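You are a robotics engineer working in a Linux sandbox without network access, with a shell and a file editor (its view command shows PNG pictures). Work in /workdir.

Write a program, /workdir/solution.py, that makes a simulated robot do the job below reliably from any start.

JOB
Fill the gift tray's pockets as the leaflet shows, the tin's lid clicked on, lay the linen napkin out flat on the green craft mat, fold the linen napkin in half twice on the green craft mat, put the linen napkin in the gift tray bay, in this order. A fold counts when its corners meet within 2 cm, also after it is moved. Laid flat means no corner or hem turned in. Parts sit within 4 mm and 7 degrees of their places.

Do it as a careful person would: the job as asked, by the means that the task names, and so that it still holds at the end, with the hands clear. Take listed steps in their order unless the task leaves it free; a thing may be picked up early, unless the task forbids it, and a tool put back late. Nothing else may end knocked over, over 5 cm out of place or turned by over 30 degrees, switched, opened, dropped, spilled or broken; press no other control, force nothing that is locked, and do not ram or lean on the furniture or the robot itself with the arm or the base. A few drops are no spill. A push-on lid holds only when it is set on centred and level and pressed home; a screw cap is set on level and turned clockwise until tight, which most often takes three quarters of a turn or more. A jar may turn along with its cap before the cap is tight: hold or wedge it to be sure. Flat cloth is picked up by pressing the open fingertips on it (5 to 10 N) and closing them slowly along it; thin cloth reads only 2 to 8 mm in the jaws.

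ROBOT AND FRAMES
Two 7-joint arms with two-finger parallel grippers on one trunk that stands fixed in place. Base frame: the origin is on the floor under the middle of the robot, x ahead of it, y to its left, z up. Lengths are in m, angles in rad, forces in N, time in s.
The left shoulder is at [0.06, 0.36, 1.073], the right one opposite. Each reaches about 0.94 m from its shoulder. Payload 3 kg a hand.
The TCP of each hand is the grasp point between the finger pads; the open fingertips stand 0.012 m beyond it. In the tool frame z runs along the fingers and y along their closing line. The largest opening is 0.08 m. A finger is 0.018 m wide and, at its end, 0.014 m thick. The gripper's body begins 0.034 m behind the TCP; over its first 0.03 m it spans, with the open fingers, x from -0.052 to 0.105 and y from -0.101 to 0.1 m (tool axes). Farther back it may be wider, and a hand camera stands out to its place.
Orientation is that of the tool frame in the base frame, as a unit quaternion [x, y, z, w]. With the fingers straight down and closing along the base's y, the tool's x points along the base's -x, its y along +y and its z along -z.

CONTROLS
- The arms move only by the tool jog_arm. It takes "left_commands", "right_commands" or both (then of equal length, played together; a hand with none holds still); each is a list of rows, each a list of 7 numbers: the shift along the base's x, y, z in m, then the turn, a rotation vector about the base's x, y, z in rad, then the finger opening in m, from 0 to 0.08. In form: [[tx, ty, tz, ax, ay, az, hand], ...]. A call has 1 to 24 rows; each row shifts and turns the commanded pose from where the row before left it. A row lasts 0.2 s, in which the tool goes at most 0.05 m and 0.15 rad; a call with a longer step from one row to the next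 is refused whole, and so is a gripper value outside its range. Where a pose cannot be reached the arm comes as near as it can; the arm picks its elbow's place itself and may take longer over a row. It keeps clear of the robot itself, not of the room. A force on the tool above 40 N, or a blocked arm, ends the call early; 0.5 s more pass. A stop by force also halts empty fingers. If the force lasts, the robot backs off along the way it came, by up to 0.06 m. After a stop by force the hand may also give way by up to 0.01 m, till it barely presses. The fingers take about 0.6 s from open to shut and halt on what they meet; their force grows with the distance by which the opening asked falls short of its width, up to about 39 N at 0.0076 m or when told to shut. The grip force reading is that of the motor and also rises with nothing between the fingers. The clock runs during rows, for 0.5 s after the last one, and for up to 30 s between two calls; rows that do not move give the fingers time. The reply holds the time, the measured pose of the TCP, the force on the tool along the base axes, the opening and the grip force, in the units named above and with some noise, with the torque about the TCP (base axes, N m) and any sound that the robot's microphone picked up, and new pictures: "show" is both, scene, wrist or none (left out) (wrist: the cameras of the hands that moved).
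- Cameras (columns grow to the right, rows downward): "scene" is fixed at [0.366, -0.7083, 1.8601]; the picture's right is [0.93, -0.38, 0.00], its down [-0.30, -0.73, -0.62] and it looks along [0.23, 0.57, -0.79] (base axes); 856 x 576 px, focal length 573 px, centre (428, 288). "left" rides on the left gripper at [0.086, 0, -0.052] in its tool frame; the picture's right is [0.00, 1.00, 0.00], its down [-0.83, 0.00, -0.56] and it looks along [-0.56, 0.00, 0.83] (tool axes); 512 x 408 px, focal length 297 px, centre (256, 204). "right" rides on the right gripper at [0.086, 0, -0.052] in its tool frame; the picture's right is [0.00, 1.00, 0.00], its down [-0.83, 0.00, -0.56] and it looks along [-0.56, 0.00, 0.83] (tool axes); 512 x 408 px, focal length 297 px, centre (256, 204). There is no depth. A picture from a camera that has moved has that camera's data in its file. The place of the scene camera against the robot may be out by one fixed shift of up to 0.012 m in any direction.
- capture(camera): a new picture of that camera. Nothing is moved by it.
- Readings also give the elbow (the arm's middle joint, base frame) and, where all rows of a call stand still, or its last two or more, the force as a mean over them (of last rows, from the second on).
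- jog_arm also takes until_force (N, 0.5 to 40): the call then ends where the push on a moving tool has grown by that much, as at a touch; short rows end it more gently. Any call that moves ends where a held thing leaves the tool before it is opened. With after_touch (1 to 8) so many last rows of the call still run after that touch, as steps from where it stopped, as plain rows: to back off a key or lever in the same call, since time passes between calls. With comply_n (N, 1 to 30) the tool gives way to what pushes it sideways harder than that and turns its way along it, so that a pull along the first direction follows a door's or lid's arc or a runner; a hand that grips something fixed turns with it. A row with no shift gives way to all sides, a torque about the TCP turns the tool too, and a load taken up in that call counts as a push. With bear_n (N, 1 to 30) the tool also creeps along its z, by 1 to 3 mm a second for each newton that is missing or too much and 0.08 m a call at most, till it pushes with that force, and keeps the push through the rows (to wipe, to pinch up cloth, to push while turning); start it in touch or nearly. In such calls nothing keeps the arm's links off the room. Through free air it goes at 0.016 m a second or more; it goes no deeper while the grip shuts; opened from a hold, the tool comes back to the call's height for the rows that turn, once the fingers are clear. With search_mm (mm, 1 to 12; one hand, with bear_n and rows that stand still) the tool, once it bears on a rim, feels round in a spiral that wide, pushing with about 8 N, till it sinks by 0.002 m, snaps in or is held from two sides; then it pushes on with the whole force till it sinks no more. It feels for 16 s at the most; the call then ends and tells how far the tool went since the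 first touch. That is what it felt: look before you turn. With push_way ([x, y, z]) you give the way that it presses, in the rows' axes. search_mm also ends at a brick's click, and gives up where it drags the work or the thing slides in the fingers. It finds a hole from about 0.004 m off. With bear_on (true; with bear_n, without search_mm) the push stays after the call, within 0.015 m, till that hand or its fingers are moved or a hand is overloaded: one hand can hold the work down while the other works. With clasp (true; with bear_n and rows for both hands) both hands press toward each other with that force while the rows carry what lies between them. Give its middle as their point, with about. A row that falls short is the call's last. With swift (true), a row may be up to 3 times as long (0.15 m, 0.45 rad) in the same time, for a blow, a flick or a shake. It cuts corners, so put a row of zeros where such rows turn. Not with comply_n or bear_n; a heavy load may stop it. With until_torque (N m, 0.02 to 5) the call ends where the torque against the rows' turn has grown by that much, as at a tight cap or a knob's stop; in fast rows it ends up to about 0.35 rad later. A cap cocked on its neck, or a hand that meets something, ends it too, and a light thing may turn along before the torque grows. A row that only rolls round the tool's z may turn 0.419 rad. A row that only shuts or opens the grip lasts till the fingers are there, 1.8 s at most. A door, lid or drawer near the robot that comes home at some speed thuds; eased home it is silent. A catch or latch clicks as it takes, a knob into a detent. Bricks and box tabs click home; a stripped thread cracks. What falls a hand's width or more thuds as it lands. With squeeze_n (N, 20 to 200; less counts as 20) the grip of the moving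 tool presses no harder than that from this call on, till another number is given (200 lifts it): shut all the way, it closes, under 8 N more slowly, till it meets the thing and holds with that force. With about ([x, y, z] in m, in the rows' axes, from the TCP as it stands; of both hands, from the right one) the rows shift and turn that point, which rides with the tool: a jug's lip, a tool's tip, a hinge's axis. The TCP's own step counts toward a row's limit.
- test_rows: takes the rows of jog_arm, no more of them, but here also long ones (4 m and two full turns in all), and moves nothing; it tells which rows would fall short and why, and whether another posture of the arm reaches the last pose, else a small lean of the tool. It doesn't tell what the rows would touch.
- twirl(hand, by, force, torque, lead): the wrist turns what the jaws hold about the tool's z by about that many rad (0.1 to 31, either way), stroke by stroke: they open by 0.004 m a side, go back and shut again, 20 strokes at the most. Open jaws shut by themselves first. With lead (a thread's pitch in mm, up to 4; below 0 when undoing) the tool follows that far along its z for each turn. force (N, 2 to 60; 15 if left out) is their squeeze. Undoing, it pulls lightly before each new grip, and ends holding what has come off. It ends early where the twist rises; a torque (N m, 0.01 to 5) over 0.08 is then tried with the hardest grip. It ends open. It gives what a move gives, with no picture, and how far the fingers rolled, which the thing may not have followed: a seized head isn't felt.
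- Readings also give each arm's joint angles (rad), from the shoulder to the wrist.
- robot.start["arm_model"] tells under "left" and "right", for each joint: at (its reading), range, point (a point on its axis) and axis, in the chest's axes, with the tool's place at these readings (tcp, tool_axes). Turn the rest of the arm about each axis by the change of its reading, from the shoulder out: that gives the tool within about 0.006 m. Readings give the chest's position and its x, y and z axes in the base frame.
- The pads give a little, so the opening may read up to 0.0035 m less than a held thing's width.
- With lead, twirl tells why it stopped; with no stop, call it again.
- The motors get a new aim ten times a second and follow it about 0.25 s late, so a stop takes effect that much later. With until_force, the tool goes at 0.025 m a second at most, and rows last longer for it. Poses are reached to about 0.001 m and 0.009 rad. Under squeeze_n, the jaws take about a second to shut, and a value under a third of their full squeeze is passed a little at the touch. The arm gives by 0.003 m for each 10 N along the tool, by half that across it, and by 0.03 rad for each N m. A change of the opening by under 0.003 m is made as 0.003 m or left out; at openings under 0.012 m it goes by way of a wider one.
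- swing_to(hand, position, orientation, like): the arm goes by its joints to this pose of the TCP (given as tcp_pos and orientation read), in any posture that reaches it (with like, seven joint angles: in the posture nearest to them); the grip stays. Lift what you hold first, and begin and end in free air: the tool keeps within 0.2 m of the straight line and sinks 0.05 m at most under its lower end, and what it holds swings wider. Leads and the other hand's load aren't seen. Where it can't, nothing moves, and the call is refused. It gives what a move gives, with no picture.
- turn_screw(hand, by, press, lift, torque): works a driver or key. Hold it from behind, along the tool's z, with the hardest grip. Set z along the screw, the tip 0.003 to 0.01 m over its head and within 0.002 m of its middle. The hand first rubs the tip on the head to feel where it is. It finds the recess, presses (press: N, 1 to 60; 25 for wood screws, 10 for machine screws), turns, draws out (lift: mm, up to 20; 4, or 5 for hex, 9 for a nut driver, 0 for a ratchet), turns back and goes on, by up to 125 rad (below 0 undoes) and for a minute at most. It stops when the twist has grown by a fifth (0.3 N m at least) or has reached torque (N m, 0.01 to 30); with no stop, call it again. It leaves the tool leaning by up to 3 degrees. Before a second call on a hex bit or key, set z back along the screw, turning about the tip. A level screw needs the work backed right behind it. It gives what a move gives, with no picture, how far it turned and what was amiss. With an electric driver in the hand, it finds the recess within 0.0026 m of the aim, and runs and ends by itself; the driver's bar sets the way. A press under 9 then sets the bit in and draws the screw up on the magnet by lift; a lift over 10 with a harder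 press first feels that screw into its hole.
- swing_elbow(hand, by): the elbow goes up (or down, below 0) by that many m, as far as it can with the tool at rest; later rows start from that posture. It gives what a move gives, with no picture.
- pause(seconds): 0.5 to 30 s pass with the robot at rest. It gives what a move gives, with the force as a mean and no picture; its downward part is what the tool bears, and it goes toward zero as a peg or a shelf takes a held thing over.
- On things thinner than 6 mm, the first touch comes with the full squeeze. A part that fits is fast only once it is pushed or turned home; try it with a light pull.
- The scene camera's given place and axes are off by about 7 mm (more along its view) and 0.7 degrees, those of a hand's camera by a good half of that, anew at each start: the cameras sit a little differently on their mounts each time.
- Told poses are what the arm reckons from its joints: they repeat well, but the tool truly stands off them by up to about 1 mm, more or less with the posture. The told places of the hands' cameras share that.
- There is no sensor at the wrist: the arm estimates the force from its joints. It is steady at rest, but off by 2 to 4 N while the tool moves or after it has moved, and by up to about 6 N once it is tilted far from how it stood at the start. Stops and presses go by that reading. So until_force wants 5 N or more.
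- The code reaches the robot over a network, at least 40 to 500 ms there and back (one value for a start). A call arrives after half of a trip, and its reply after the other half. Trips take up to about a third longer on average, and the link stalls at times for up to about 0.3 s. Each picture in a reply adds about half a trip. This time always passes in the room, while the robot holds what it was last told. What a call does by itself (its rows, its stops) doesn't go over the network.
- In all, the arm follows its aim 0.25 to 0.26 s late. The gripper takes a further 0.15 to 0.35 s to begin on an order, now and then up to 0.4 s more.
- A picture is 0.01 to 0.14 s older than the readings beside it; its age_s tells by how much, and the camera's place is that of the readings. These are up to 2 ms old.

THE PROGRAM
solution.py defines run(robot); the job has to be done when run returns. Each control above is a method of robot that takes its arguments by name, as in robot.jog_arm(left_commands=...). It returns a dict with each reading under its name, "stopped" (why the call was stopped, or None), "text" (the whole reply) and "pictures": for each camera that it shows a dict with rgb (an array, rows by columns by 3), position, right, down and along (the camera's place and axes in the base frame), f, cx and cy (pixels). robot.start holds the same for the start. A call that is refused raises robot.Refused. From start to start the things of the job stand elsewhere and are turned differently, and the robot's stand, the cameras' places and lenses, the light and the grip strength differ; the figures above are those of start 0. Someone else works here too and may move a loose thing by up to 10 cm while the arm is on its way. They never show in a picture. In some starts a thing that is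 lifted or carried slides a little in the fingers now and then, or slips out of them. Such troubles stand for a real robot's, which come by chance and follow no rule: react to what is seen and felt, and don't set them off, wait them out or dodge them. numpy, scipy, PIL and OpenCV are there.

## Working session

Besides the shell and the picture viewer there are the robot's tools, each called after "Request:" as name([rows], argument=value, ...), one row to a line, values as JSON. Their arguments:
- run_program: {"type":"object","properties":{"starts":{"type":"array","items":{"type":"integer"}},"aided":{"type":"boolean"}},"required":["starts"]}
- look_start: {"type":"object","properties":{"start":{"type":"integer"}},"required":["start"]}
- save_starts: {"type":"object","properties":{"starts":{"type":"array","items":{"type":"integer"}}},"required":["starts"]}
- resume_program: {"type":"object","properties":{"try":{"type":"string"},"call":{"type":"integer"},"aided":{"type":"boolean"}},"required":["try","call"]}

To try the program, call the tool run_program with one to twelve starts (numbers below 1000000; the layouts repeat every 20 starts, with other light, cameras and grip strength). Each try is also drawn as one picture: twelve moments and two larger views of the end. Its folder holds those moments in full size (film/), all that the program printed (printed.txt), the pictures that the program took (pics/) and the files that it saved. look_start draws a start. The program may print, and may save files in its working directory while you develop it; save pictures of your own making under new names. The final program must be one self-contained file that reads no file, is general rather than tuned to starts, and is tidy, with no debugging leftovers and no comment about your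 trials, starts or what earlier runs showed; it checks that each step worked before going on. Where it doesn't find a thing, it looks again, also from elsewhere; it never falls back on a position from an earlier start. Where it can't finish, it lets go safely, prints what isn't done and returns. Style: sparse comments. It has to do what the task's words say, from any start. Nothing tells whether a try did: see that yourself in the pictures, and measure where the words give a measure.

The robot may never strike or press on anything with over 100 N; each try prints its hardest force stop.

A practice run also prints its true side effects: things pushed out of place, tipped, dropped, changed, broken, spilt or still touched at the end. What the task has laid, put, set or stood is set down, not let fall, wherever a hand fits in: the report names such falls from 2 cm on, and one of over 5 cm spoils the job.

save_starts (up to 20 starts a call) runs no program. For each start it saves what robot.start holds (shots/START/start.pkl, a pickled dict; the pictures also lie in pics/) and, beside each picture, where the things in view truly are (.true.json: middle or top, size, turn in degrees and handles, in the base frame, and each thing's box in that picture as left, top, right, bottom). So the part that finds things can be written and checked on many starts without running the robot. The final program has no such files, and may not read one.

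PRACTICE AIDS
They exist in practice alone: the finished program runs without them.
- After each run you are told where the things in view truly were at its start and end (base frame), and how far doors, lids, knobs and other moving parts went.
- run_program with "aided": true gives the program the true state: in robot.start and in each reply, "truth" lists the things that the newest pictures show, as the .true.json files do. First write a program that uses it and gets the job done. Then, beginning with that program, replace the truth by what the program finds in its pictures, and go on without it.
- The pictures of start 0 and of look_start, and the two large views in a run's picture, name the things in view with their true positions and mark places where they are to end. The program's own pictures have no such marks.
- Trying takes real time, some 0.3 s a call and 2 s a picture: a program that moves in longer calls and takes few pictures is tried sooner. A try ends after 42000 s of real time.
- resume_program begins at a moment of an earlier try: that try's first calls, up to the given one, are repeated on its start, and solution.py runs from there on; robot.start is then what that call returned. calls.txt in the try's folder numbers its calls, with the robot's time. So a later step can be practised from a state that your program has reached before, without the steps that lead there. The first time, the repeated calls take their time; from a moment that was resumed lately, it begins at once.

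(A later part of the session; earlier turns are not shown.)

```bash
cd /workdir; cat src/cloth.py
```

```text
# ---------------------------------------------------------------- handling the napkin

TOUCH = MAT + TIPS
BITE = 0.05
INSET = 0.007
SQUARE = np.pi / 2


def stance(hand, xy, yaw, floor=MAT, lean=0.0):
    """The pose that presses both fingertips down at xy, or None where it is out of reach."""
    for lean in sorted(np.radians(np.arange(-31, 23)), key=lambda a: abs(a - lean)):
        ahead = TIPS * np.sin(lean) - 0.007 * np.clip(lean / 0.1, -1, 1)
        pos = at(xy - ahead * heading(yaw), floor - 0.0007 + TIPS * np.cos(lean) + 0.007 * abs(np.sin(lean)))
        if 0.26 < stretch(hand, pos, upright(yaw, lean)) < 0.694:
            return pos, upright(yaw, lean), lean
    return None


class Pinch:
    """Where and how a hand pinches; slide is the way it goes while it shuts."""

    def __init__(self, hand, xy, yaw, opening, slide=(0, 0), floor=MAT, lean=0.0):
        self.hand, self.xy, self.yaw, self.opening = hand, np.asarray(xy, float), yaw, opening
        self.slide = np.asarray(slide, float)
        self.pose = stance(hand, self.xy, yaw, floor, lean)
        if self.pose and stretch(hand, self.pose[0] + at(slide, 0), self.pose[1]) > 0.694:
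            ahead = stance(hand, self.xy + slide, yaw, floor, lean)
            self.pose = ahead and stance(hand, self.xy, yaw, floor, ahead[2])

    def footprint(self):
        reach = self.opening / 2 + 0.014
        return Frame(self.xy, self.yaw, (0, 0)).world([[x, y] for x in (-0.009, 0.009) for y in (-reach, 0, reach)])


def hem_pinch(hand, tip, along, inward, bite, turn=0.0, lap=0.01):
    """One fingertip draws the corner along the hem to the other; the camera is outside where the wrist allows."""
    inward = across(along) * np.sign(across(along) @ inward)
    xy = tip + along * (lap + bite / 2) + inward * INSET
    yaw = easy_yaw(hand, xy, bearing(inward), 2 * np.pi, turn)
    if min(wrist_room(hand, xy, yaw), wrist_room(hand, xy, yaw + turn)) < 0.3:
        yaw = easy_yaw(hand, xy, yaw, np.pi, turn)
    return Pinch(hand, xy, yaw, bite, along * 0.45 * bite)


def end_pinch(hand, shape, tip, bite):
    """Closes from an end of any shape toward the cloth behind it."""
    along = unit(shape.points[norm(shape.points - tip, axis=1) < 0.09].mean(0) - tip)
    xy = tip + along * (0.01 + bite / 2)
    return Pinch(hand, xy, easy_yaw(hand, xy, bearing(along) + SQUARE, turn=0.7), bite, along * 0.3 * bite)


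def side_pinch(hand, xy, inward, bite, floor=MAT, lean=0.0):
    """Closes evenly along a side; the camera is outside where the arm reaches that."""
    pinch = Pinch(hand, xy, easy_yaw(hand, xy, bearing(inward), 2 * np.pi), bite, floor=floor, lean=lean)
    return pinch if pinch.pose else Pinch(hand, xy, easy_yaw(hand, xy, bearing(-inward), 2 * np.pi), bite, floor=floor, lean=-lean)


class Hold:
    """Cloth held by one hand or taut between both; its angle is the bearing from the right side to the left one."""

    def __init__(self, rig, width=None, squared=True, lean=0.0, angle=None):
        span = (rig.pos("left") - rig.pos("right"))[:2]
        hands = HANDS if angle is None else HANDS[:1]
        self.angle, self.width = (bearing(span), width or norm(span)) if angle is None else (angle, 0.0)
        self.lean = lean
        self.yaws = {h: rig.yaw(h) - self.angle for h in hands}
        if squared and angle is None:
            self.yaws = {h: yaw - wrap(yaw, np.pi) for h, yaw in self.yaws.items()}

    def places(self, xy, angle, width=None):
        half = (width or self.width) / 2 * heading(angle)
        return {h: xy + (half if h == "left" else -half) for h in self.yaws}

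    def station(self, xy, heights, angle, width=None):
        station = {}
        for (hand, place), z in zip(self.places(xy, angle, width).items(), np.broadcast_to(heights, 2)):
            station[hand] = at(place, z), reaching(hand, at(place, z), upright(angle + self.yaws[hand], self.lean))
        return station

    def within_reach(self, xy, z, angle):
        for _ in range(40):
            place = self.places(xy, angle).get("right")
            if place is None or in_reach("right", at(place, z)):
                break
            xy = xy - 0.005 * heading(radial("right", place) * (z > 0.9))
        return xy


class Napkin:
    """The work on the napkin."""

    def __init__(self, rig, tray):
        self.rig, self.tray, self.mat, self.place = rig, tray, None, None
        self.missed = []

    # ------------------------------------------------------------ looking

    def view_from(self, xy, height, hand="left"):
        rig, xy, lean = self.rig, np.asarray(xy, float), np.radians(-20)
        yaw = float(np.clip(radial(hand, xy), -0.3, 0.3)) if hand == "left" else radial(hand, xy)
        pos = viewpoint(at(xy - heading(yaw) * height * 0.15, MAT + height), yaw, lean)
        while stretch(hand, pos, upright(yaw, lean)) > 0.68:
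            pos, lean = pos - at(heading(radial(hand, pos)) * 0.015, 0), lean + 0.03
        rig.travel(*rig.route(hand, pos, yaw, lean, OPEN))
        return rig.look(hand)

    def find_mat(self, views):
        """Finds the mat and on it the napkin's place, whose origin is the corner that both arms reach."""
        mat = green_area(views)
        for _ in range(4):
            views = views + [self.view_from(np.array([0.6, 0.4]) if mat is None else mat.centre - [0.02, 0], 0.58)]
            found = green_area(views[-1:])
            mat = found if found is not None and found.half.min() > 0.255 else green_area(views)
            if mat is not None and mat.half.min() > 0.255:
                self.mat, self.place = mat, Frame(mat.world(0.012 - mat.half), mat.yaw, (0, 0))
                while norm(self.place.world([0, SIDE]) - SHOULDER["left"][:2]) < 0.29 or self.place.centre[0] < 0.33:
                    self.place.centre = self.place.world([0.005, 0])
                for _ in range(4):
                    if norm(self.place.world([SIDE / 2, 0.012]) - SHOULDER["right"][:2]) > 0.818:
                        self.place.centre = self.place.world([-0.004, -0.004])
                log("mat", mat.centre, mat.yaw, mat.half, "origin", self.place.centre)  #DBG
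                return
        raise Trouble("the mat was not found")

    def outline(self, view, z=MAT + 0.002):
        mask = napkin_pixels(view, self.mat)
        shape = None if mask is None else Outline(view, mask, z)
        if shape is not None:  #DBG
            log("outline", round(shape.area / SIDE ** 2, 3), [(c.tip.round(3).tolist(), int(c.angle), np.round(c.lengths, 2).tolist(), round(float(c.doubt), 1)) for c in shape.corners if c.doubt < 6])  #DBG
        return shape

    def survey(self, xy, height=0.44):
        for guess, above in ((xy, height), (self.mat.centre, 0.56), (self.tray.world([0.2, 0.06]), 0.5), (self.tray.centre, 0.5)):
            shape = self.outline(self.view_from(guess, above))
            if shape is not None and (shape.seen.mean() < 0.98 or norm(shape.centre - guess) > 0.12):
                shape = self.outline(self.view_from(shape.centre, height + 0.03))
            if shape is not None and shape.area > 0.004:
                return shape
        raise Trouble("the napkin was not found")

    def peek(self, xy):
        """The right hand looks at an end that trails near xy."""
        self.move(*self.rig.route("right", at(xy, TOUCH + 0.15), radial("right", xy), None, OPEN))
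        return self.seen(self.rig.look("right"))

    def seen(self, view):
        shape = self.outline(view)
        if shape is None:
            raise Trouble("the napkin was not seen")
        return shape

    # ------------------------------------------------------------ moves

    def move(self, *stations, **options):
        stopped = self.rig.travel(*stations, **options)
        if stopped:
            raise Trouble(f"a move ended early: {stopped}")

    def lifted(self, hand, by, shift=(0, 0)):
        """The pose of a hand that rises from where it aims."""
        pos, rot = self.rig.aim[hand]
        return pos + at(shift, by), reaching(hand, pos + at(shift, by), rot)

    def park(self):
        rig = self.rig
        pos = rig.pos("right")
        rig.travel({"right": (at(pos, max(pos[2], 0.88)),)}, *rig.route("right", at([0.40, self.tray.centre[1] - 0.3], 1.0), 0.3, 0.0))

    def fits(self, pinch):
        feet = pinch.footprint()
        return bool(pinch.pose and not self.tray.holds(feet, -0.006).any() and self.tray.local(pinch.xy)[1] > 0.03
                    and self.mat.local(feet)[:, 0].min() > -self.mat.half[0] - 0.025)

    def hover(self, pinches, above=0.05):
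        if any(p.pose is None for p in pinches):
            raise Trouble("the napkin is out of reach")
        for p in pinches:
            self.move(*self.rig.route(p.hand, p.pose[0] + UP * above, p.yaw, p.pose[2], p.opening))
        self.move({p.hand: (p.pose[0] + UP * 0.016, p.pose[1]) for p in pinches} | {"pace": 0.03})
        self.rig.settle(*(p.hand for p in pinches))

    def nip(self, *pinches):
        """Sets the hovering fingertips down and closes them along the cloth, without a rest in between."""
        rig, rows = self.rig, {}
        steps = int(max(p.opening for p in pinches) / 0.0065)
        for p in pinches:
            down = np.r_[p.pose[0] - rig.pos(p.hand), (p.pose[1] * rig.rot(p.hand).inv()).as_rotvec()]
            openings = [*np.linspace(p.opening, 0.013, steps)[1:], 0.0, 0.0, 0.0]
            rows[p.hand] = [[*(down * t), p.opening] for t in (0.4, 0.3, 0.2, 0.1)] + [
                [*(p.slide / len(openings)), 0, 0, 0, 0.02 * (-1) ** i, o] for i, o in enumerate(openings)]
            rig.grip[p.hand] = 0.0
        rig.play(rows)

    def pinch(self, *pinches, above=0.05):
        rig = self.rig
        self.hover(pinches, above)
        self.nip(*pinches)
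        rig.travel({p.hand: (rig.pos(p.hand) + UP * 0.025,) for p in pinches} | {"pace": 0.013})
        self.missed += [p.xy for p in pinches if not self.holds(p.hand)]
        self.check(*(p.hand for p in pinches))

    def holds(self, hand):
        return self.rig.grip[hand] < 0.01 and self.rig.width(hand) >= 0.0011

    def check(self, *hands):
        for hand in hands:
            if not self.holds(hand):
                raise Trouble(f"the {hand} hand holds no cloth")

    def drop(self, *hands):
        rig = self.rig
        rig.travel({h: (None, None, 0.04) for h in hands} | {"rows": 1}, {h: self.lifted(h, 0.08) for h in hands})

    def abandon(self):
        """Sets down on the mat whatever the hands still hold."""
        rig = self.rig
        for hand in ("right", "left"):
            pos = rig.pos(hand)
            if self.holds(hand) and not (hand == "right" and self.holds("left")):
                xy = self.place.world([0.1, 0.08] if hand == "right" else [0.2, 0.22])
                high = max(pos[2], TOUCH + (0.1 if self.mat.holds(pos, 0.03) else 0.4))
                rig.travel(*rig.route(hand, at(pos, high), rig.yaw(hand)))
                rig.travel(*rig.route(hand, at(xy, high), rig.yaw(hand)), pace=0.035)
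                rig.travel(*rig.route(hand, at(xy, TOUCH + 0.03), rig.yaw(hand)), pace=0.03)
            self.drop(hand)
            if hand == "right":
                self.park()

    def glide(self, hold, xy, z, angle):
        """Carries the hold gently, rising first."""
        now = np.array([self.rig.pos(h) for h in hold.yaws])
        span = now[0] - now[-1]
        start = np.r_[now.mean(0)[:2], hold.angle, norm(span[:2]), now[0, 2], now[-1, 2]]
        way = np.r_[xy, angle, hold.width, z, z] - start
        n = 4 + int(max(norm(way[:2]) + abs(way[2]) * hold.width / 2, abs(way[2]) * 0.35, abs(way[4])) / 0.03)
        stations = []
        for t in np.arange(1, n + 1) / n:
            s = start + way * np.repeat([0.5 - 0.5 * np.cos(np.pi * t), np.sin(SQUARE * t)], (4, 2))
            stations.append(hold.station(s[:2], s[4:], s[2], s[3]))
        self.move(*stations, {"rows": 3})
        self.rig.settle(*hold.yaws)
        hold.angle = angle
        self.check(*hold.yaws)

    def draw(self, hold, origin, way, angle, path, pace=0.035):
        """Lifts the cloth clear, then draws it along a path of distances from the origin and heights."""
        places = self.mat.local([origin + way * d for d, _ in path])
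        places[:, 0] = np.minimum(places[:, 0], self.mat.half[0] - 0.06)
        path = [(hold.within_reach(xy, TOUCH + z, angle), TOUCH + z, angle) for xy, (_, z) in zip(self.mat.world(places), path)]
        self.glide(hold, *path[0])
        self.move(*(hold.station(*p) for p in path[1:]), pace=pace)
        self.check(*hold.yaws)

    def stances(self, hold, xy, angle, floor=MAT):
        poses = {h: stance(h, place, angle + hold.yaws[h], floor, hold.lean) for h, place in hold.places(xy, angle).items()}
        if None in poses.values():
            raise Trouble("the napkin cannot be set down here")
        return poses

    def spread(self, poses, shift, opening):
        """Sets the pinches down and opens them on the cloth, which smooths their pleats out again."""
        rig = self.rig
        rig.travel({h: (pose[0] + UP * 0.005, pose[1]) for h, pose in poses.items()} | {"pace": 0.008},
                   {h: pose[:2] for h, pose in poses.items()} | {"pace": 0.003})
        openings = [*np.linspace(0.014, opening, 8), opening, opening]
        rig.play({h: [[*(np.asarray(shift) / len(openings)), 0, 0, 0, 0.02 * (-1) ** i, o] for i, o in enumerate(openings)] for h in poses})
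        rig.grip.update(dict.fromkeys(poses, opening))
        rig.travel({h: (rig.pos(h) + UP * 0.02,) for h in poses} | {"pace": 0.01}, {h: self.lifted(h, 0.1) for h in poses})

    def shove(self, xy, yaw, path, opening=OPEN):
        """The left fingertips press on the cloth and take it along a path of places and turns."""
        rig, turn = self.rig, path[-1][1]
        yaw = easy_yaw("left", xy, yaw, turn=turn)
        press = Pinch("left", xy, yaw, opening)
        self.hover([press])
        z, stations, last = press.pose[0][2], [], (xy, 0.0)
        for place, turn in path:
            rows = int(max(norm(place - last[0]) / 0.018, abs(turn - last[1]) / 0.12)) + 1
            stations.append({"left": (at(place, z), upright(yaw + turn)), "rows": rows})
            last = place, turn
        rig.travel({"left": press.pose[:2], "pace": 0.005}, *stations, {"left": (at(last[0], z + 0.06),), "pace": 0.025})

    # ------------------------------------------------------------ laying it out

    def lay(self, hold, end, way, hang):
        """Draws the napkin out behind the hands, which end low at end."""
        self.draw(hold, end, way, self.mat.yaw + SQUARE,
                  [(-hang - 0.085, hang + 0.04), (-hang - 0.02, hang - 0.035), (-0.16, 0.135), (-0.035, 0.045), (0, 0.026)])

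    def relay(self, pinches):
        """Lays the napkin out afresh by its near corners. The hands land backward, so that the hem comes to lie outward."""
        way, taken, back = -heading(self.mat.yaw), V["bite"] + V["lap"], V["back"]
        self.pinch(*pinches)
        hold = Hold(self.rig, SIDE - 2 * INSET + V["taut"])
        end = self.place.world([taken + 0.008, SIDE / 2])
        self.lay(hold, end, way, SIDE - taken)
        poses = self.stances(hold, end - way * back, hold.angle)
        self.move(hold.station(end, TOUCH + V["lap"] + 0.006, hold.angle), {h: (p[0] + UP * 0.005, p[1]) for h, p in poses.items()}, pace=0.01)
        self.spread(poses, way * (V["bite"] / 2 + back + 0.008), V["bite"] + 0.008)

    def near_corners(self, shape):
        """Pinches for two neighbouring corners behind which the cloth lies away from the robot."""
        options = []
        for a, b in itertools.permutations(shape.corners, 2):
            line, length = unit(b.tip - a.tip), norm(b.tip - a.tip)
            turn = wrap(self.mat.yaw + SQUARE - bearing(line))
            if not (-1.1 < turn < 0.8 and SIDE - 0.06 < length < SIDE + 0.02 and max(a.inward @ across(line), b.inward @ across(line)) < 0):
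                continue
            ea, eb = a.edge_toward(b.tip), b.edge_toward(a.tip)
            pinches = [hem_pinch(h, c.tip, c.edges[1 - e], c.inward, V["bite"], turn, V["lap"]) for h, c, e in (("left", b, eb), ("right", a, ea))]
            crooked = np.arccos(np.clip([a.edges[ea] @ line, b.edges[eb] @ -line], -1, 1)).max()
            doubt = a.doubt + b.doubt + ((SIDE - length) / 0.025) ** 2 + (crooked / 0.35) ** 2
            log("pair", a.tip, b.tip, round(length, 3), round(float(doubt), 1), list(map(self.fits, pinches)))  #DBG
            if doubt < 8 and all(map(self.fits, pinches)):
                options.append((doubt, pinches))
        return min(options, key=lambda o: o[0])[1] if options else None

    def best(self, options):
        """The pinch with the lowest score that fits and has not just failed."""
        options = [(score + 2 * sum(norm(p.xy - xy) < 0.02 for xy in self.missed), p) for score, p in options if self.fits(p)]
        if not options:
            raise Trouble("no end of the napkin can be pinched")
        return min(options, key=lambda o: o[0])[1]

    def loose_end(self, shape):
        """A pinch for the left hand at what looks most like a corner."""
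        options = [(4 - norm(tip - shape.centre) / 0.04, end_pinch("left", shape, tip + 0.01 * unit(shape.centre - tip), 0.06)) for tip in shape.points[::5]]
        for c in shape.corners:
            for e in (0, 1):
                score = min(c.doubt, 5) - norm(c.tip - shape.centre) / 0.04 - min(c.lengths[e], 0.08) / 0.1
                options.append((score, hem_pinch("left", c.tip, c.edges[e], c.inward, 0.055 if self.missed else 0.042)))
        return self.best(options)

    def trail(self):
        """The left hand draws the cloth over the mat, so that its lowest corner trails toward the right arm."""
        rig, way, yaw = self.rig, heading(self.mat.yaw + np.radians(68)), np.radians(-90)
        aims = [self.place.world(np.array([0.10, 0.08]) * t) for t in np.arange(1, -0.5, -0.1)]
        aim = next((a for a in aims if norm(a - SHOULDER["right"][:2]) < 0.73), aims[-1])
        poses = [at(aim + way * d, TOUCH + z) for d, z in ((-0.13, 0.47), (0.33, 0.09), (0.38, 0.08))]
        self.move({"left": (at(rig.pos("left"), TOUCH + 0.2),)}, *rig.route("left", poses[0], yaw), {"rows": 4})
        self.check("left")
        self.move(*({"left": (p, reaching("left", p, upright(yaw)))} for p in poses[1:]), pace=0.04)
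        self.check("left")
        return aim, way

    def first_corner(self, pinch):
        """The right hand takes the corner that trails behind the left hand's pinch."""
        rig = self.rig
        tag("P")  #DBG
        self.pinch(pinch, above=0.08)
        aim, way = self.trail()
        for bite in (BITE, 0.07):
            tag("A")  #DBG
            held, shape = rig.pos("left")[:2], self.peek(aim + 0.02 * way)
            points = shape.points[shape.seen & (norm(shape.points - aim, axis=1) < 0.3)]
            hang = norm(points - held, axis=1).max(initial=0)
            log("hang", hang)  #DBG
            if hang < 0.285:
                break
            options = [(3 + (hang - norm(tip - held)) / 0.015, end_pinch("right", shape, tip, bite)) for tip in points[::3] if norm(tip - held) > hang - 0.03]
            for c in shape.corners:
                for e in (0, 1):
                    score = c.doubt + max(hang - norm(c.tip - held), 0) / 0.025 + 0.5 * (across(c.inward) @ c.edges[e] < 0) + (c.lengths[e] < 0.05)
                    options.append((score, hem_pinch("right", c.tip, c.edges[e], c.inward, bite, 0.7)))
            try:
                return self.pinch(self.best(o for o in options if o[0] < 6))
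            except Trouble:
                log("A MISS"); print("a", end="")  #DBG
                self.drop("right")
        self.move({"left": (at(rig.pos("left"), TOUCH + 0.03),)})
        self.drop("left")
        raise Trouble("no corner came free")

    def second_corner(self):
        """Both hands draw the cloth toward the robot; the left one changes to the corner that trails."""
        rig, hold = self.rig, Hold(self.rig, squared=False)
        tag("S3")  #DBG
        hold.width = max(hold.width - 0.008, 0.255)
        end = self.place.world([0.01, 0.03 + hold.width / 2])
        self.draw(hold, end, -heading(self.mat.yaw), self.mat.yaw + SQUARE, [(-0.38, 0.33), (-0.31, 0.25), (-0.16, 0.13), (-0.035, 0.04), (0, 0.025)])
        self.drop("left")
        for bite in (BITE, 0.07):
            tag("D")  #DBG
            held, shape = rig.pos("right")[:2], self.seen(self.view_from(self.place.world([0.22, 0.24]), 0.36))
            options = []
            for c in shape.corners:
                depth, away = self.place.local(c.tip)[0], norm(c.tip - held)
                if depth > 0.12 and 0.25 < away < 0.36:
                    edge = c.edges[1 - c.edge_toward(held)]
                    grip = hem_pinch("left", c.tip, edge, c.inward, bite, 0.8) if c.doubt < 4 else end_pinch("left", shape, c.tip, bite)
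                    options.append((min(c.doubt, 4) + abs(away - 0.32) / 0.025 - depth / 0.06, grip))
            try:
                return self.pinch(self.best(options))
            except Trouble:
                log("D MISS"); print("d", end="")  #DBG
                self.drop("left")
        self.drop("right")
        raise Trouble("no second corner came free")

    def gather(self, shape):
        """From any heap to a napkin that lies spread out with two free corners near the robot."""
        rig, way = self.rig, heading(self.mat.yaw)
        self.first_corner(self.loose_end(shape))
        self.second_corner()
        tag("S4")  #DBG
        hold = Hold(rig, float(np.clip(norm(rig.pos("left") - rig.pos("right")), 0.255, SIDE - 2 * INSET)))
        end = hold.within_reach(self.place.world([SIDE - 0.025, SIDE / 2]), TOUCH + 0.02, self.mat.yaw + SQUARE)
        self.lay(hold, end, way, SIDE - 0.05)
        self.move(hold.station(end - way * 0.02, TOUCH + 0.008, hold.angle), pace=0.012)
        self.drop(*HANDS)

    def overhang(self, shape):
        """The shift that brings a spread napkin back on to the mat, if it needs one."""
        shift = np.maximum(0.008 - self.mat.half - self.mat.local(shape.points).min(0), 0)
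        return (shift + 0.012 * (shift > 0)) @ self.mat.axes if shape.area > 0.6 * SIDE ** 2 and shift.max() > 0.018 else None

    def pull(self, shape, shift):
        """Drags the napkin by its leading side."""
        way, xy = unit(shift), shape.centre
        while shape.covers(xy + way * 0.045) > 0 and self.mat.local(xy + shift)[0] < self.mat.half[0] - 0.07:
            xy = xy + way * 0.005
        self.shove(xy, bearing(way), [(xy + shift, 0.0)])

    def is_flat(self, shape):
        quad = shape.quadrangle()
        if quad is None:
            return False
        sides = norm(quad - np.roll(quad, 1, 0), axis=1)
        dent = max(abs(cv2.pointPolygonTest(np.float32(quad * 1000), tuple(map(float, p * 1000)), True)) for p in shape.points) / 1000
        log("flat?", sides, dent, shape.area / SIDE ** 2)  #DBG
        return sides.min() > SIDE - 0.018 and dent < 0.012 and shape.area > 0.93 * SIDE ** 2 and self.mat.holds(quad, -0.01).all()

    def flatten(self, guess):
        lays = 0
        for _ in range(V["rounds"]):
            tag("o")  #DBG
            shape, guess = self.survey(guess), self.place.world([0.17, 0.19])
            status()  #DBG
            if self.is_flat(shape):
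                return shape
            shift, pinches = self.overhang(shape), self.near_corners(shape) if lays < 3 else None
            try:
                if shift is not None and not pinches:
                    tag("U"); print("U", end="")  #DBG
                    self.pull(shape, shift)
                elif pinches:
                    tag("L"); print("L", end="")  #DBG
                    lays += 1
                    self.relay(pinches)
                else:
                    print("G", end="")  #DBG
                    lays = 0
                    self.gather(shape)
                self.missed = []
                self.park()
            except Trouble as trouble:
                log("TROUBLE", trouble); print("!" + TAG[0], end=" ")  #DBG
                self.abandon()
        raise Trouble("the napkin could not be laid flat")

    # ------------------------------------------------------------ folding

    def drape(self, hold, crease, way, angle, bite, thick):
        """Lays the doubled cloth down behind its crease and lets the crease tip over."""
        rig, hang = self.rig, (SIDE - bite) / 2
        self.draw(hold, crease - way * bite / 2, way, angle,
                  [(-hang - 0.05, hang + 0.03), (-hang - 0.005, hang - 0.02), (-0.075, 0.075), (-0.025, 0.03), (0, thick + 0.004)], 0.03)
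        rig.travel({h: (rig.aim[h][0] + at(way * 0.012, 0.002), None, 0.03) for h in hold.yaws} | {"rows": 4})
        rig.travel({h: self.lifted(h, 0.012, way * 0.04) for h in hold.yaws} | {"pace": 0.015},
                   {h: self.lifted(h, 0.1, way * 0.04) for h in hold.yaws})
```

```bash
cd /workdir; cat src/xlib3.py; cat src/x17.py; cat src/x18.py; cat mock.py; cat lg.sh; cat an5.py; cat mont.py
```

```text
import os
V = dict(bite=0.05, lap=0.012, back=0.025, taut=0.0, rounds=7)
RUN = int(os.path.basename(os.getcwd())[:3]) if os.path.basename(os.getcwd())[:3].isdigit() else 0
def status():
    print(TRUTH['linen napkin']['lies_open'], end=' ')
def gaps(n=6):
    c = own(); print(np.int32(sorted([1000 * norm(c[i] - c[j]) for i in range(4) for j in range(i)]))[:n].tolist(), 'h%d' % (1000 * (TRUTH['linen napkin']['top_z'] - MAT)), end=' ')
def setup(robot, M):
    rig = Rig(robot); M = np.array(M)
    nap = Napkin(rig, Frame(M + [-0.12, -0.48], 0, (0.113, 0.152))); nap.mat = Frame(M, 0, (0.265, 0.29))
    nap.place = Frame([max(M[0] - 0.253, 0.335), M[1] - 0.278], 0, (0, 0))
    return rig, nap
def guarded(f):
    def run(robot):
        try: f(robot)
        except Trouble as e: log('TROUBLE', e); print(TAG[0], str(e)[:80])
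        except Exception: log(traceback.format_exc()); print(traceback.format_exc()[-400:])
    return run
def begin(robot):
    rig = Rig(robot)
    rig.travel(*rig.route('right', [0.40, -0.3, 1.0], 0.3, 0.0))
    nap = Napkin(rig, Frame((0, 0), 0, (0.113, 0.152)))
    nap.find_mat([View(robot.start['pictures']['left'])])
    nap.tray.centre = np.array(TRUTH['green craft mat']['top'][:2]) + [-0.12, -0.48]
    return rig, nap
VAR = {}
for i, k in enumerate([3, 13, 0, 10, 8, 5, 1, 9, 14, 4, 11, 6]):
    VAR[k] = dict(lap=[0.012, 0.018][i % 2], back=[0.02, 0.032][(i // 2) % 2], b1=[0.06, 0.078][(i // 3) % 2], f2=['two', 'one', 'two'][i % 3], t=['T2', 'T3'][(i // 2 + i) % 2])
VAR[3]['f2'] = 'one'
def mirror(p, a, b):
    n = across(unit(b - a)); return p - 2 * ((p - a) @ n) * n
def crease_loop(nap, pairs, make, line_of, bite):
    rig = nap.rig
    for k in range(4):
        P = make(); nap.hover(P[::-1], 0.04); nap.nip(*P)
        for p in P: rig.look(p.hand)
        a, b = line_of(P); c = own()[:, :2]; u = unit(b - a)
        e = np.array([mirror(c[i].mean(0), a, b) - c[j].mean(0) for i, j in pairs]); e = np.stack([e @ across(u), e @ u], 1)
        print('e', np.int32(e * 1000).tolist(), end=' '); log('e', e)
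        held = all(nap.holds(p.hand) for p in P)
        if not held: print('miss', end=' ')
        if held and (k == 3 or (k > 0 and norm(e, axis=1).max() < 0.007)): return P
        op = np.linspace(0.014, bite - 0.025, 6)
        rig.play({p.hand: [[0, 0, 0, 0, 0, 0.02 * (-1) ** i, o] for i, o in enumerate(op)] for p in P}); rig.grip.update({p.hand: op[-1] for p in P})
        rig.travel({p.hand: (rig.pos(p.hand) + UP * 0.03,) for p in P} | {'pace': 0.012})
        for p in P: rig.look(p.hand)
    raise Trouble('no crease grip')
def fold1(nap, shape):
    rig = nap.rig; tag('F1'); X = heading(nap.mat.yaw); c = own()[:, :2]; q = shape.quadrangle()
    idx = [int(np.argmin(norm(c - p, axis=1))) for p in q]
    def make():
        q = own()[idx, :2]; r, l = (q[0] + q[1]) / 2, (q[2] + q[3]) / 2; line = unit(l - r)
        return [side_pinch(h, m + s * line * 0.012, s * line, V['b1']) for h, m, s in (('left', l, -1), ('right', r, 1))]
    crease_loop(nap, [([idx[0]], [idx[1]]), ([idx[3]], [idx[2]])], make, lambda P: (rig.pos('right')[:2], rig.pos('left')[:2]), V['b1'])
    nap.drape(Hold(rig, squared=False), nap.place.world([max(0.04, 0.42 - nap.place.centre[0]), 0.18]), -X, nap.mat.yaw + SQUARE, V['b1'], 0.003)
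    nap.park(); tag('o1'); shape = nap.survey(nap.place.world([0.13, 0.185]), 0.4); print('F1', end=' '); gaps(2)
    return shape, (idx[:2], idx[2:])
def fold2(nap, shape, pair):
    rig = nap.rig; X = heading(nap.mat.yaw); bite = 0.078; angle = nap.mat.yaw + SQUARE
    ends = lambda: [own()[p, :2].mean(0) for p in pair]
    r, l = ends(); tag('W'); mid = shape.centre; turn = wrap(nap.mat.yaw + np.pi - bearing(l - r))
    nap.shove(mid, bearing(l - r) - SQUARE, [(nap.place.world([0.185, 0.19]), 0.3 * turn), (nap.place.world([0.185, 0.17]), 0.7 * turn), (nap.place.world([0.17, 0.085 if nap.place.centre[1] > 0.2 else 0.1]), turn)])
    tag('o1b'); shape = nap.survey(nap.place.world([0.17, 0.1]), 0.4); print('W', end=' '); gaps(2)
    q = shape.quadrangle(); width = norm(q[2] + q[3] - q[0] - q[1]) / 2; log('width', width); tag('F2')
    lean = float(np.arcsin(max(0.262 - (width - 0.03), 0) / 0.38))
    def make():
        far, near = ends(); m = (far + near) / 2; n = -across(unit(far - near))
        if V['f2'] == 'one':
            return [Pinch('left', m + n * 0.075, easy_yaw('left', m, bearing(n), 2 * np.pi), bite, floor=MAT + 0.001)]
        return [Pinch(h, m + n * d, easy_yaw(h, m, bearing(s * n), 2 * np.pi), bite, floor=MAT + 0.001, lean=lean) for h, d, s in (('left', 0.016, 1), ('right', width - 0.016, -1))]
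    if V['f2'] == 'one':
        crease_loop(nap, [pair], make, lambda P: (rig.pos('left')[:2] + 0.1 * heading(P[0].yaw), rig.pos('left')[:2]), bite)
        hold = Hold(rig, angle=rig.yaw('left') + np.pi)
    else:
        crease_loop(nap, [pair], make, lambda P: (rig.pos('right')[:2], rig.pos('left')[:2]), bite)
        hold = Hold(rig, squared=False, lean=lean)
    nap.drape(hold, nap.place.world([max(0.04, 0.42 - nap.place.centre[0]), 0.11]), -X, angle, bite, 0.006)
    nap.park(); tag('o2'); shape = nap.survey(nap.place.world([0.13, 0.11]), 0.3); print('F2', V['f2'], end=' '); gaps()
    return shape
def stow(nap, shape):
    rig = nap.rig; tag('T'); bay = nap.tray.world([0, 0.04]); X = heading(nap.mat.yaw); q = shape.quadrangle()
    if q is None: raise Trouble('no quad')
    r, l, way = (q[0], q[3], -X) if V['t'] == 'T2' else (q[1], q[2], X)
    out = across(unit(l - r)) * np.sign(across(unit(l - r)) @ way); inset = 0.02
    nap.pinch(Pinch('left', (r + l) / 2 - out * inset, bearing(l - r) - SQUARE, 0.07, floor=MAT + 0.003))
    hold = Hold(rig, angle=bearing(l - r)); hang = 0.16 - inset; end = bay + way * (0.08 - inset); angle = nap.mat.yaw + SQUARE
    nap.move({'left': (at(rig.pos('left')[:2] - way * 0.05, TOUCH + hang + 0.07),)}, pace=0.03)
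    nap.draw(hold, end, way, angle, [(-hang - 0.03, hang + 0.07), (-hang - 0.015, hang + 0.01), (-0.08, 0.08), (-0.02, 0.04), (0.005, 0.028)])
    nap.spread(nap.stances(hold, end, angle, 0.745 + 0.004), (0, 0), 0.078)
    tag('o3'); nap.survey(bay, 0.3); print(V['t'], end=' '); gaps()
@guarded
def run(robot):
    V.update(VAR[which(robot)]); log(V); rig, nap = begin(robot)
    shape = nap.flatten(nap.mat.world([0.09, -0.41])); print('@%d' % rig.ncall, end=' ')
    stow(nap, fold2(nap, *fold1(nap, shape)))
@guarded
def run(robot):
    rig, nap = setup(robot, (0.635, 0.4)); kind = ['stroke', 'diag', 'along', 'whip'][(RUN - 25) % 4]; print(kind, end=' ')
    def look():
        c = own()[3, :2] if 'linen napkin' in TRUTH else np.array([0.7, 0.42])
        tag('k'); shape = nap.outline(nap.view_from(c - [0.02, 0.02], 0.16)); c = own()
        print(int(1000 * norm(c[3] - c[2])), 'z%d' % (1000 * (c[3, 2] - MAT)), end='; ')
        out = heading(np.pi / 4); p = shape.points[shape.seen]; p = p[np.abs((p - c[3, :2]) @ across(out)) < 0.012]
        return p[np.argmax(p @ out)], out
    nap.survey(np.array([0.55, 0.3]))
    for i in range(3):
        tip, out = look(); yaw = easy_yaw('left', tip, bearing(out) + SQUARE)
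        if kind == 'stroke':
            p = Pinch('left', tip - out * (0.035 + 0.008 * i), yaw, 0.02); nap.hover([p], 0.03)
            rig.go('left', p.pose[0], pace=0.005); op = np.linspace(0.028, 0.08, 7)
            rig.play({'left': [[*(out * 0.03 / 7), 0, 0, 0, 0.02 * (-1) ** j, o] for j, o in enumerate(op)]}); rig.grip['left'] = OPEN
            rig.go('left', rig.pos('left') + UP * 0.04, pace=0.02)
            continue
        if kind == 'diag': p = Pinch('left', tip - out * 0.028, yaw, 0.04, -out * 0.018)
        elif kind == 'along': p = Pinch('left', tip - out * 0.012, easy_yaw('left', tip, bearing(-out)), 0.04)
        else: p = Pinch('left', tip - out * 0.11, yaw, 0.05)
        nap.pinch(p, above=0.03)
        if kind == 'whip':
            rig.go('left', rig.pos('left') + at(-out * 0.02, 0.12))
            rig.play({'left': [[*(out * 0.12 * s), 0, 0, 0, 0, 0] for s in (1, -1, 1, -1, 1, -1)]}, swift=True)
            rig.travel({'left': (at(p.xy + out * 0.06, TOUCH + 0.1),)}, {'left': (at(p.xy - out * 0.03, TOUCH + 0.008),)}, pace=0.03)
        else:
            rig.travel({'left': (rig.pos('left') + at(out * 0.035, 0),)}, {'left': (rig.pos('left') + at(out * 0.02, -0.018),)}, pace=0.015)
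        nap.drop('left')
    look()
import sys,os,pickle,json,numpy as np,cv2
from scipy.spatial.transform import Rotation as Rot
class Mock:
    class Refused(Exception): pass
    def __init__(s,k,g):
        s.start=pickle.load(open(f'/workdir/shots/{k}/start.pkl','rb')); s.g=g
        T={}
        for c in('scene','left','right'):
            for t in json.load(open(f'/workdir/shots/{k}/pics/000_{c}.true.json'))['things']: T[t['name']]=t
        s.T=T; T['linen napkin']['lies_open']=1; s.start['truth']=list(T.values()); s.M=np.array(T['green craft mat']['top'][:2])
        s.st={k:v for k,v in s.start.items() if k not in('pictures','arm_model')}; s.st['text']=''
        s.yaw={h:0.0 for h in('left','right')}; s.shape=None
    def rep(s): return dict(s.st,pictures={},stopped=None)
    def jog_arm(s,**a):
        for h in('left','right'):
            rows=a.get(h+'_commands')
            if rows is None: continue
            assert 1<=len(rows)<=24
            for r in rows:
                m=3 if a.get('swift') else 1
                assert np.linalg.norm(r[:3])<=0.05*m+1e-9 and np.linalg.norm(r[3:6])<=0.15*m+1e-9 and 0<=r[6]<=0.08,r
                p=np.array(s.st[h+'_tcp_pos'])+r[:3]; R=Rot.from_rotvec(r[3:6])*Rot.from_quat(s.st[h+'_orientation'])
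                s.st[h+'_tcp_pos']=p.tolist(); s.st[h+'_orientation']=R.as_quat().tolist(); s.st[h+'_grip_width']=max(r[6],0.002)
                y=R.apply([0,1,0]); s.yaw[h]+=s.g['wrap'](np.arctan2(y[1],y[0])-np.pi/2-s.yaw[h])
                q=list(s.st[h+'_joint angles']); q[6]=(s.yaw[h]-s.g['radial'](h,p))*(1 if h=='left' else -1); s.st[h+'_joint angles']=q
                d=s.g['stretch'](h,p,R)
                if h=='right' and p[2]<0.78: s.last=p[:2]
                if not 0.24<d<0.705 or not -3.64<q[6]<2.07: print('  !',s.g['TAG'][0],h,p.round(3),round(d,3),round(q[6],2))
        W=[np.array(s.st[h+'_tcp_pos'])-0.19*Rot.from_quat(s.st[h+'_orientation']).apply([0,0,1]) for h in('left','right')]
        if np.linalg.norm(W[0]-W[1])<0.248: print('  ! wrists',s.g['TAG'][0],np.linalg.norm(W[0]-W[1]))
        s.st['t']+=0.5+0.2*len(rows or a.get('left_commands')); return s.rep()
    def pause(s,**a): return s.rep()
    def capture(s,camera):
        R=Rot.from_quat(s.st[camera+'_orientation']); pos=np.array(s.st[camera+'_tcp_pos'])+R.apply([0.086,0,-0.052])
        p=dict(position=pos,right=R.apply([0,1,0]),down=R.apply([-0.829,0,-0.559]),along=R.apply([-0.559,0,0.829]),f=297.,cx=256,cy=204,rgb=np.zeros((408,512,3),np.uint8))
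        v=s.g['View'](p); xy=v.on_plane(np.stack(np.meshgrid(np.arange(512),np.arange(408)),-1),0.743)[...,:2]
        im=p['rgb']; im[:]=(180,150,110); im[(np.abs(xy-s.M)<[0.265,0.29]).all(-1)]=(60,90,75)
        poly=s.shape(s); m=np.ones(xy.shape[:2],bool); c=poly.mean(0)
        for a,b in zip(poly,np.roll(poly,-1,0)):
            n=np.array([a[1]-b[1],b[0]-a[0]]); m&=((xy-a)@n)*((c-a)@n)>0
        im[m]=(140,68,48)
        return dict(s.rep(),pictures={camera:p})
def shape(s):
    t=s.g['TAG'][0]; nap=s.g['NAP'][0]; sq=np.array([[0,0],[1,0],[1,1],[0,1.]]); H=s.g['heading']
    def out(p): s.T['linen napkin']['own_corners']=np.c_[p,np.zeros(4)].tolist(); return p
    if t=='': return s.M+[0.02,-0.5]+sq*0.15
    W=nap.place.world
    if t=='o':
        s.n=s.g['ROUND'][0]
        if s.n==1: return s.M+[0.02,-0.5]+sq*0.15
        if s.n==2: return W([[-.07,0],[.28,0],[.28,.3],[.1,.3],[-.07,.2]])
        if s.n==3: return W([[0.03,0.0],[.3,0.0],[.3,.335],[0.03,.335]])
        return out(W(sq*0.335))
    R=lambda a:np.array([H(a),H(a+np.pi/2)])
    if t=='A':
        return np.array(s.st['left_tcp_pos'][:2])-H(1.19)*0.36+sq@R(0.4)*0.15
    if t=='D':
        return np.array(s.st['right_tcp_pos'][:2])+H(0.7)*0.32+sq@R(0.7+np.pi/2)*0.2
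    if t=='F1': return out(W(sq*0.335))
    if t=='o1': out(W([[.215,.02],[.215,.02],[.215,.355],[.215,.355]])); return W([.05,.02]+sq*[.165,.335])
    if t in('o1b','F2'): out(W([[.335,.168],[.335,.168],[.0,.168],[.0,.168]])); return W([.0,.003]+sq*[.335,.165])
    if t in('o2','T'): return out(W([.05,.03]+sq*.165))
    if t=='o3': return s.M+[-0.2,-0.52]+sq*0.167
    return W(sq*0.335)
if __name__=='__main__':
    src=open('/workdir/solution.py').read(); os.chdir('/workdir/mockdir')
    for k in map(int,sys.argv[1:]):
        g={}; exec(compile(src,'solution','exec'),g); g['NAP']=[]; g['ROUND']=[0]; t0=g['tag']; g['tag']=lambda t,g=g,t0=t0:(t0(t),g['ROUND'].__setitem__(0,g['ROUND'][0]+(t=='o')))
        init=g['Napkin'].__init__
        def ini(self,*a,init=init,g=g): init(self,*a); g['NAP'].append(self)
        g['Napkin'].__init__=ini
        m=Mock(k,g); m.shape=shape; print('start',k); g['run'](m); print(' t',round(m.st['t']))
#!/bin/bash
sed -E 's/ q\[[^]]*\]//g; s/\{.seconds.: 0.5\}//; s/stops so far: [0-9]+, the hardest at [0-9]+ N//; s/hand out of reach, approached as far as the arm can/OOR/; s/ w[0-9]+ jog//' "$@" | cut -c1-${W:-200}
from tools import *
import re
g=load(['core','see_cloth']); View=g['View']
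def nap(p): return [t for t in p['truth'] if t['name']=='linen napkin'][0]
def crop(p,xyz,label,half=0.06,n=150):
    v=View(loadpic(p['file'])); ch=g['Chart'](xyz[:2],half,2*half/(n-1)); im=ch.draw(v,cv2.imread(p['file']),0.744)[::-1].copy()
    im=cv2.convertScaleAbs(im,alpha=1.5); cv2.putText(im,label,(2,11),0,0.38,(0,255,255),1); return im,ch
rows=[]
for r in sys.argv[1:]:
    P=pics('runs/'+r); log=open(f'runs/{r}/log.txt').read().splitlines()
    for i,p in enumerate(P):
        if p['tag']=='D' and i+1<len(P) and P[i+1]['tag']=='o':
            A=[q for q in P[:i] if q['tag']=='A'][-1]; O=[q for q in P[i+1:] if q['tag']=='o'][:4]
            def site(q):
                j=[j for j,l in enumerate(log) if l.startswith(f"{q['call']} pic")][0]; m=[re.search(r'[LR] \[([^]]*)\].* g([0-9.]+) ',l) for l in log[j:j+14] if ' jog' in l]
                return np.array(eval(m[1][1])),np.array(eval(m[2][1])),float(m[3][2])
            try: row=[]; S=[site(A),site(p)]
            except Exception: continue
            if not any(l=='## S4' for l in log[[j for j,l in enumerate(log) if l.startswith(f"{p['call']} pic")][0]:][:14]): continue
            for q,(a,b,w) in zip((A,p),S):
                c=np.array(nap(q)['own_corners']); k=np.argmin(np.linalg.norm(c[:,:2]-a[:2],axis=1))
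                im,ch=crop(q,a,f"{r.split('start')[1]} {q['tag']}#{q['call']} w{w*1000:.1f}")
                for x,col in((a,(255,255,0)),(b,(255,0,0)),(c[k],(0,255,0))): u=ch.cell(x[:2]); cv2.circle(im,(int(u[0]),149-int(u[1])),2,col,-1)
                row.append(im); 
                for o in (O[0],O[1] if len(O)>1 else O[0]): row.append(crop(o,np.array(nap(o)['own_corners'])[k],f"#{o['call']}")[0])
            rows.append(np.hstack(row))
if len(rows)%2: rows.append(rows[-1]*0)
cv2.imwrite('v/a.png',np.vstack([np.hstack([rows[i],rows[i][:,:10]*0,rows[i+1]]) for i in range(0,len(rows),2)]))
import sys,cv2,numpy as np
def mont(files,out,cols=3,scale=1.0,labels=None):
    ims=[cv2.imread(f) if isinstance(f,str) else f for f in files]
    h=max(i.shape[0] for i in ims); w=max(i.shape[1] for i in ims)
    T=[]
    for k,i in enumerate(ims):
        t=np.zeros((h,w,3),np.uint8); t[:i.shape[0],:i.shape[1]]=i
        t=cv2.resize(t,None,fx=scale,fy=scale,interpolation=cv2.INTER_AREA if scale<1 else cv2.INTER_CUBIC)
        lab=labels[k] if labels else (files[k].split('/')[-1][:-4] if isinstance(files[k],str) else str(k))
        cv2.putText(t,lab,(4,14),0,0.45,(0,255,255),1); T.append(t)
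    while len(T)%cols: T.append(np.zeros_like(T[0]))
    cv2.imwrite(out,np.vstack([np.hstack(T[i:i+cols]) for i in range(0,len(T),cols)]))
if __name__=='__main__':
    mont(sys.argv[4:],sys.argv[1],int(sys.argv[2]),float(sys.argv[3]))
```

View /workdir/start0/pics/000_scene.png

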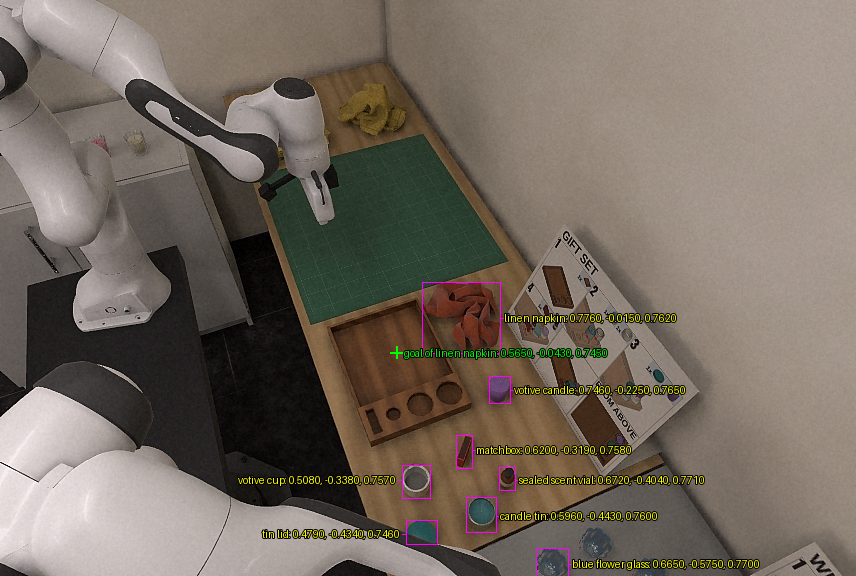

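```bash
cd /workdir; ls runs/004_start0 runs/004_start0/pics runs/002_start5/pics shots/0 shots/0/pics; cat shots/0/pics/000_right.true.json | head -120; nproc; free -g
```

```text
runs/002_start5/pics:
000_left.json
000_left.png
000_right.json
000_right.png
000_scene.json
000_scene.png
002_right.json
002_right.png
004_right.json
004_right.png
007_right.json
007_right.png
009_right.json
009_right.png
012_right.json
012_right.png
015_left.json
015_left.png
017_left.json
017_left.png
018_scene.json
018_scene.png

runs/004_start0:
calls.txt
film
film.png
pics
printed.txt
solution.py

runs/004_start0/pics:
000_left.json
000_left.png
000_right.json
000_right.png
000_scene.json
000_scene.png
002_right.json
002_right.png
003_left.json
003_left.png
006_right.json
006_right.png
008_right.json
008_right.png
011_right.json
011_right.png
013_right.json
013_right.png
015_right.json
015_right.png
018_right.json
018_right.png
020_right.json
020_right.png
022_right.json
022_right.png
025_right.json
025_right.png

shots/0:
pics
start.pkl

shots/0/pics:
000_left.json
000_left.png
000_left.true.json
000_right.json
000_right.png
000_right.true.json
000_scene.json
000_scene.png
000_scene.true.json
{"time_s": 0.0, "things": [{"name": "votive cup", "centre": [0.508, -0.338, 0.757], "size": [0.053, 0.053, 0.034], "yaw": 92.0, "tilt": 0, "foot_top_z": [0.74, 0.774]}, {"name": "candle tin", "centre": [0.596, -0.443, 0.76], "size": [0.052, 0.052, 0.04], "yaw": -38.0, "tilt": 0, "foot_top_z": [0.74, 0.78], "box": [461, 198, 512, 249]}, {"name": "sealed scent vial", "centre": [0.672, -0.404, 0.771], "size": [0.027, 0.027, 0.062], "yaw": 170.0, "tilt": 0, "foot_top_z": [0.74, 0.802], "box": [477, 250, 512, 294]}, {"name": "matchbox", "centre": [0.62, -0.319, 0.758], "size": [0.053, 0.015, 0.036], "yaw":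 -134.0, "tilt": 0, "foot_top_z": [0.74, 0.776]}, {"name": "votive candle", "centre": [0.746, -0.225, 0.765], "size": [0.044, 0.044, 0.05], "yaw": -175.0, "tilt": 0, "foot_top_z": [0.74, 0.79]}, {"name": "tin lid", "centre": [0.479, -0.434, 0.746], "size": [0.057, 0.057, 0.012], "yaw": 150.0, "tilt": 0, "foot_top_z": [0.74, 0.752], "box": [507, 124, 512, 148]}, {"name": "linen napkin", "centre": [0.776, -0.015, 0.762], "corners": [[0.84, -0.056, 0.741], [0.779, 0.093, 0.751], [0.679, 0.05, 0.756], [0.731, -0.112, 0.745]], "top_z": 0.808, "own_corners": [[0.731, -0.112, 0.745], [0.84, -0.056, 0.741], [0.839, -0.035, 0.75], [0.679, 0.05, 0.756]], "lies_open": 0.22}, {"name": "green craft mat", "top": [0.685, 0.4, 0.742], "size": [0.58, 0.53], "yaw": -90.0}, {"name": "gift tray bay", "top": [0.565, -0.043, 0.745], "size": [0.216, 0.212], "yaw": -90.0}, {"name": "blue flower glass", "centre": [0.635, -0.66, 0.77], "size": [0.052, 0.049, 0.06], "yaw": -90.0, "tilt": 0, "foot_top_z": [0.74, 0.8], "box": [298, 227, 343, 284]}, {"name": "centring bar", "centre": [0.65, -0.81, 0.747], "size": [0.024, 0.076, 0.015], "yaw": -90.0, "tilt": 0, "foot_top_z": [0.74, 0.755], "box": [193, 223, 217, 271]}, {"name": "centring bar", "centre": [0.65, -0.87, 0.747], "size": [0.024, 0.076, 0.015], "yaw": -90.0, "tilt": 0, "foot_top_z": [0.74, 0.755], "box": [147, 224, 176, 271]}, {"name": "blue flower glass", "centre": [0.665, -0.575, 0.77], "size": [0.052, 0.049, 0.06], "yaw": -90.0, "tilt": 0, "foot_top_z": [0.74, 0.8], "box": [357, 244, 406, 299]}, {"name": "blue flower glass", "centre": [0.725, -0.655, 0.77], "size": [0.052, 0.049, 0.06], "yaw": -90.0, "tilt": 0, "foot_top_z": [0.74, 0.8], "box": [297, 273, 336, 326]}, {"name": "centring bar", "centre": [0.65, -0.93, 0.747], "size": [0.024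, 0.076, 0.015], "yaw": -90.0, "tilt": 0, "foot_top_z": [0.74, 0.755], "box": [101, 224, 136, 271]}, {"name": "centring bar", "centre": [0.65, -0.99, 0.747], "size": [0.024, 0.076, 0.015], "yaw": -90.0, "tilt": 0, "foot_top_z": [0.74, 0.755], "box": [55, 224, 95, 271]}]}2
               total        used        free      shared  buff/cache   available
Mem:               3           0           3           0           0           3
Swap:              0           0           0
```

```bash
cd /workdir; cat src/x2.py; python3 mont.py v/a.png 3 1 runs/004_start0/pics/0{02,06,08,11,13,15,18,20,22}_right.png
```

```text
def survey(b,T):
    bay=np.array(T['gift tray bay']['top']); c=bay+[0,-0.145,0]
    def view(cam,R):
        b.go('right',cam_pose(cam,R),R); b.cap('right')
    b.path([{'left':([0.45,0.45,1.1],ori(0,20)),'right':(cam_pose([0.48,-0.22,1.28],ori(0,30)),ori(0,30))}]); b.cap('right'); b.cap('left')
    T.update(b.T())
    view([c[0]+0.02,c[1],1.0],ori(0,34))
    view([c[0],c[1]-0.03,0.95],ori(80,25))
    view([c[0],c[1]+0.03,0.95],ori(-60,25))
    for n in ('votive cup','candle tin','tin lid','votive candle','matchbox','sealed scent vial'):
        p=np.array(T[n]['centre'])
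        b.go('right',[p[0],p[1],0.86],ori(0)); b.cap('right')
def dab(b,h,p,R,g,z=0.7515,n=4):
    b.path([{h:([p[0],p[1],0.82],R,g)},{h:([p[0],p[1],0.765],)},{h:([p[0],p[1],z],),'v':0.008},{'n':2}])
    b.cap(h)
    b.grip[h]=0.0
    b.rows({h:[[0]*6+[max(0,g*(1-(i+1)/n)) if g*(1-(i+1)/n)>0.012 else 0] for i in range(n)]})
    b.cap(h)
def cloth(b,T,k):
    m=np.array(T['green craft mat']['top']); c=np.array(b.nap()['own_corners'])
    g={5:0.05,12:0.035,7:0.05,6:0.035,1:0.07,2:0.05}[k]
    b.path([{'right':([c[0][0]-0.1,c[0][1]-0.2,0.98],ori(0))}])
    dab(b,'left',c[3]+[0.022,0,0],ori(0),g)
    b.path([{'left':(c[3]+[0.02,0.0,0.06],)},{'left':(c[3]+[0.0,0.08,0.08],ori(-60))}])
    b.cap('left')
    b.go('right',[c[0][0],c[0][1],0.86],ori(0)); b.cap('right')
    c=np.array(b.nap()['own_corners'])
    if k in(5,12,1): dab(b,'right',c[0]+[0.012,0.015,0],ori(0),g)
    else: dab(b,'right',c[0]+[0.008,0.02,0],ori(70),g)
    pl,pr=b.pose('left')[0],b.pose('right')[0]
    y0=m[1]-0.25; xn=m[0]-0.23
    b.path([{'left':([pl[0],pl[1]+0.03,1.0],ori(0)),'right':([pr[0],pr[1],1.0],ori(0))},
            {'left':([xn+0.34,y0+0.27,1.17],),'right':([xn+0.34,y0,1.17],)}])
    b.cap('left'); b.cap('right'); b.cap('scene')
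    b.path([{'left':([xn+0.34,y0+0.36,1.17],),'v':0.01}],until_force=5)
    b.cap('left'); b.cap('scene')
    w=b.pose('left')[0][1]-0.01
    b.path([{'left':([xn+0.34,w,1.10],),'right':([xn+0.34,y0,1.10],)},
            {'left':([xn+0.04,w,0.79],),'right':([xn+0.04,y0,0.79],),'v':0.03},
            {'left':([xn,w,0.76],),'right':([xn,y0,0.76],),'v':0.02}])
    b.cap('scene'); b.cap('left')
    b.path([{'left':(None,None,0.04),'right':(None,None,0.04)},
            {'left':([xn-0.02,w,0.85],),'right':([xn-0.02,y0,0.85],)},
            {'left':(cam_pose([xn+0.2,y0+0.17,1.2],ori(0,34)),ori(0,34),0.08),'right':([0.35,-0.25,0.95],)}])
    b.cap('left'); b.cap('scene')
def run(robot):
    b=Bot(robot); T=b.T(); k=which(robot); print('layout',k)
    if k in (5,12,7,6,1,2): cloth(b,T,k)
    else: survey(b,T)
```

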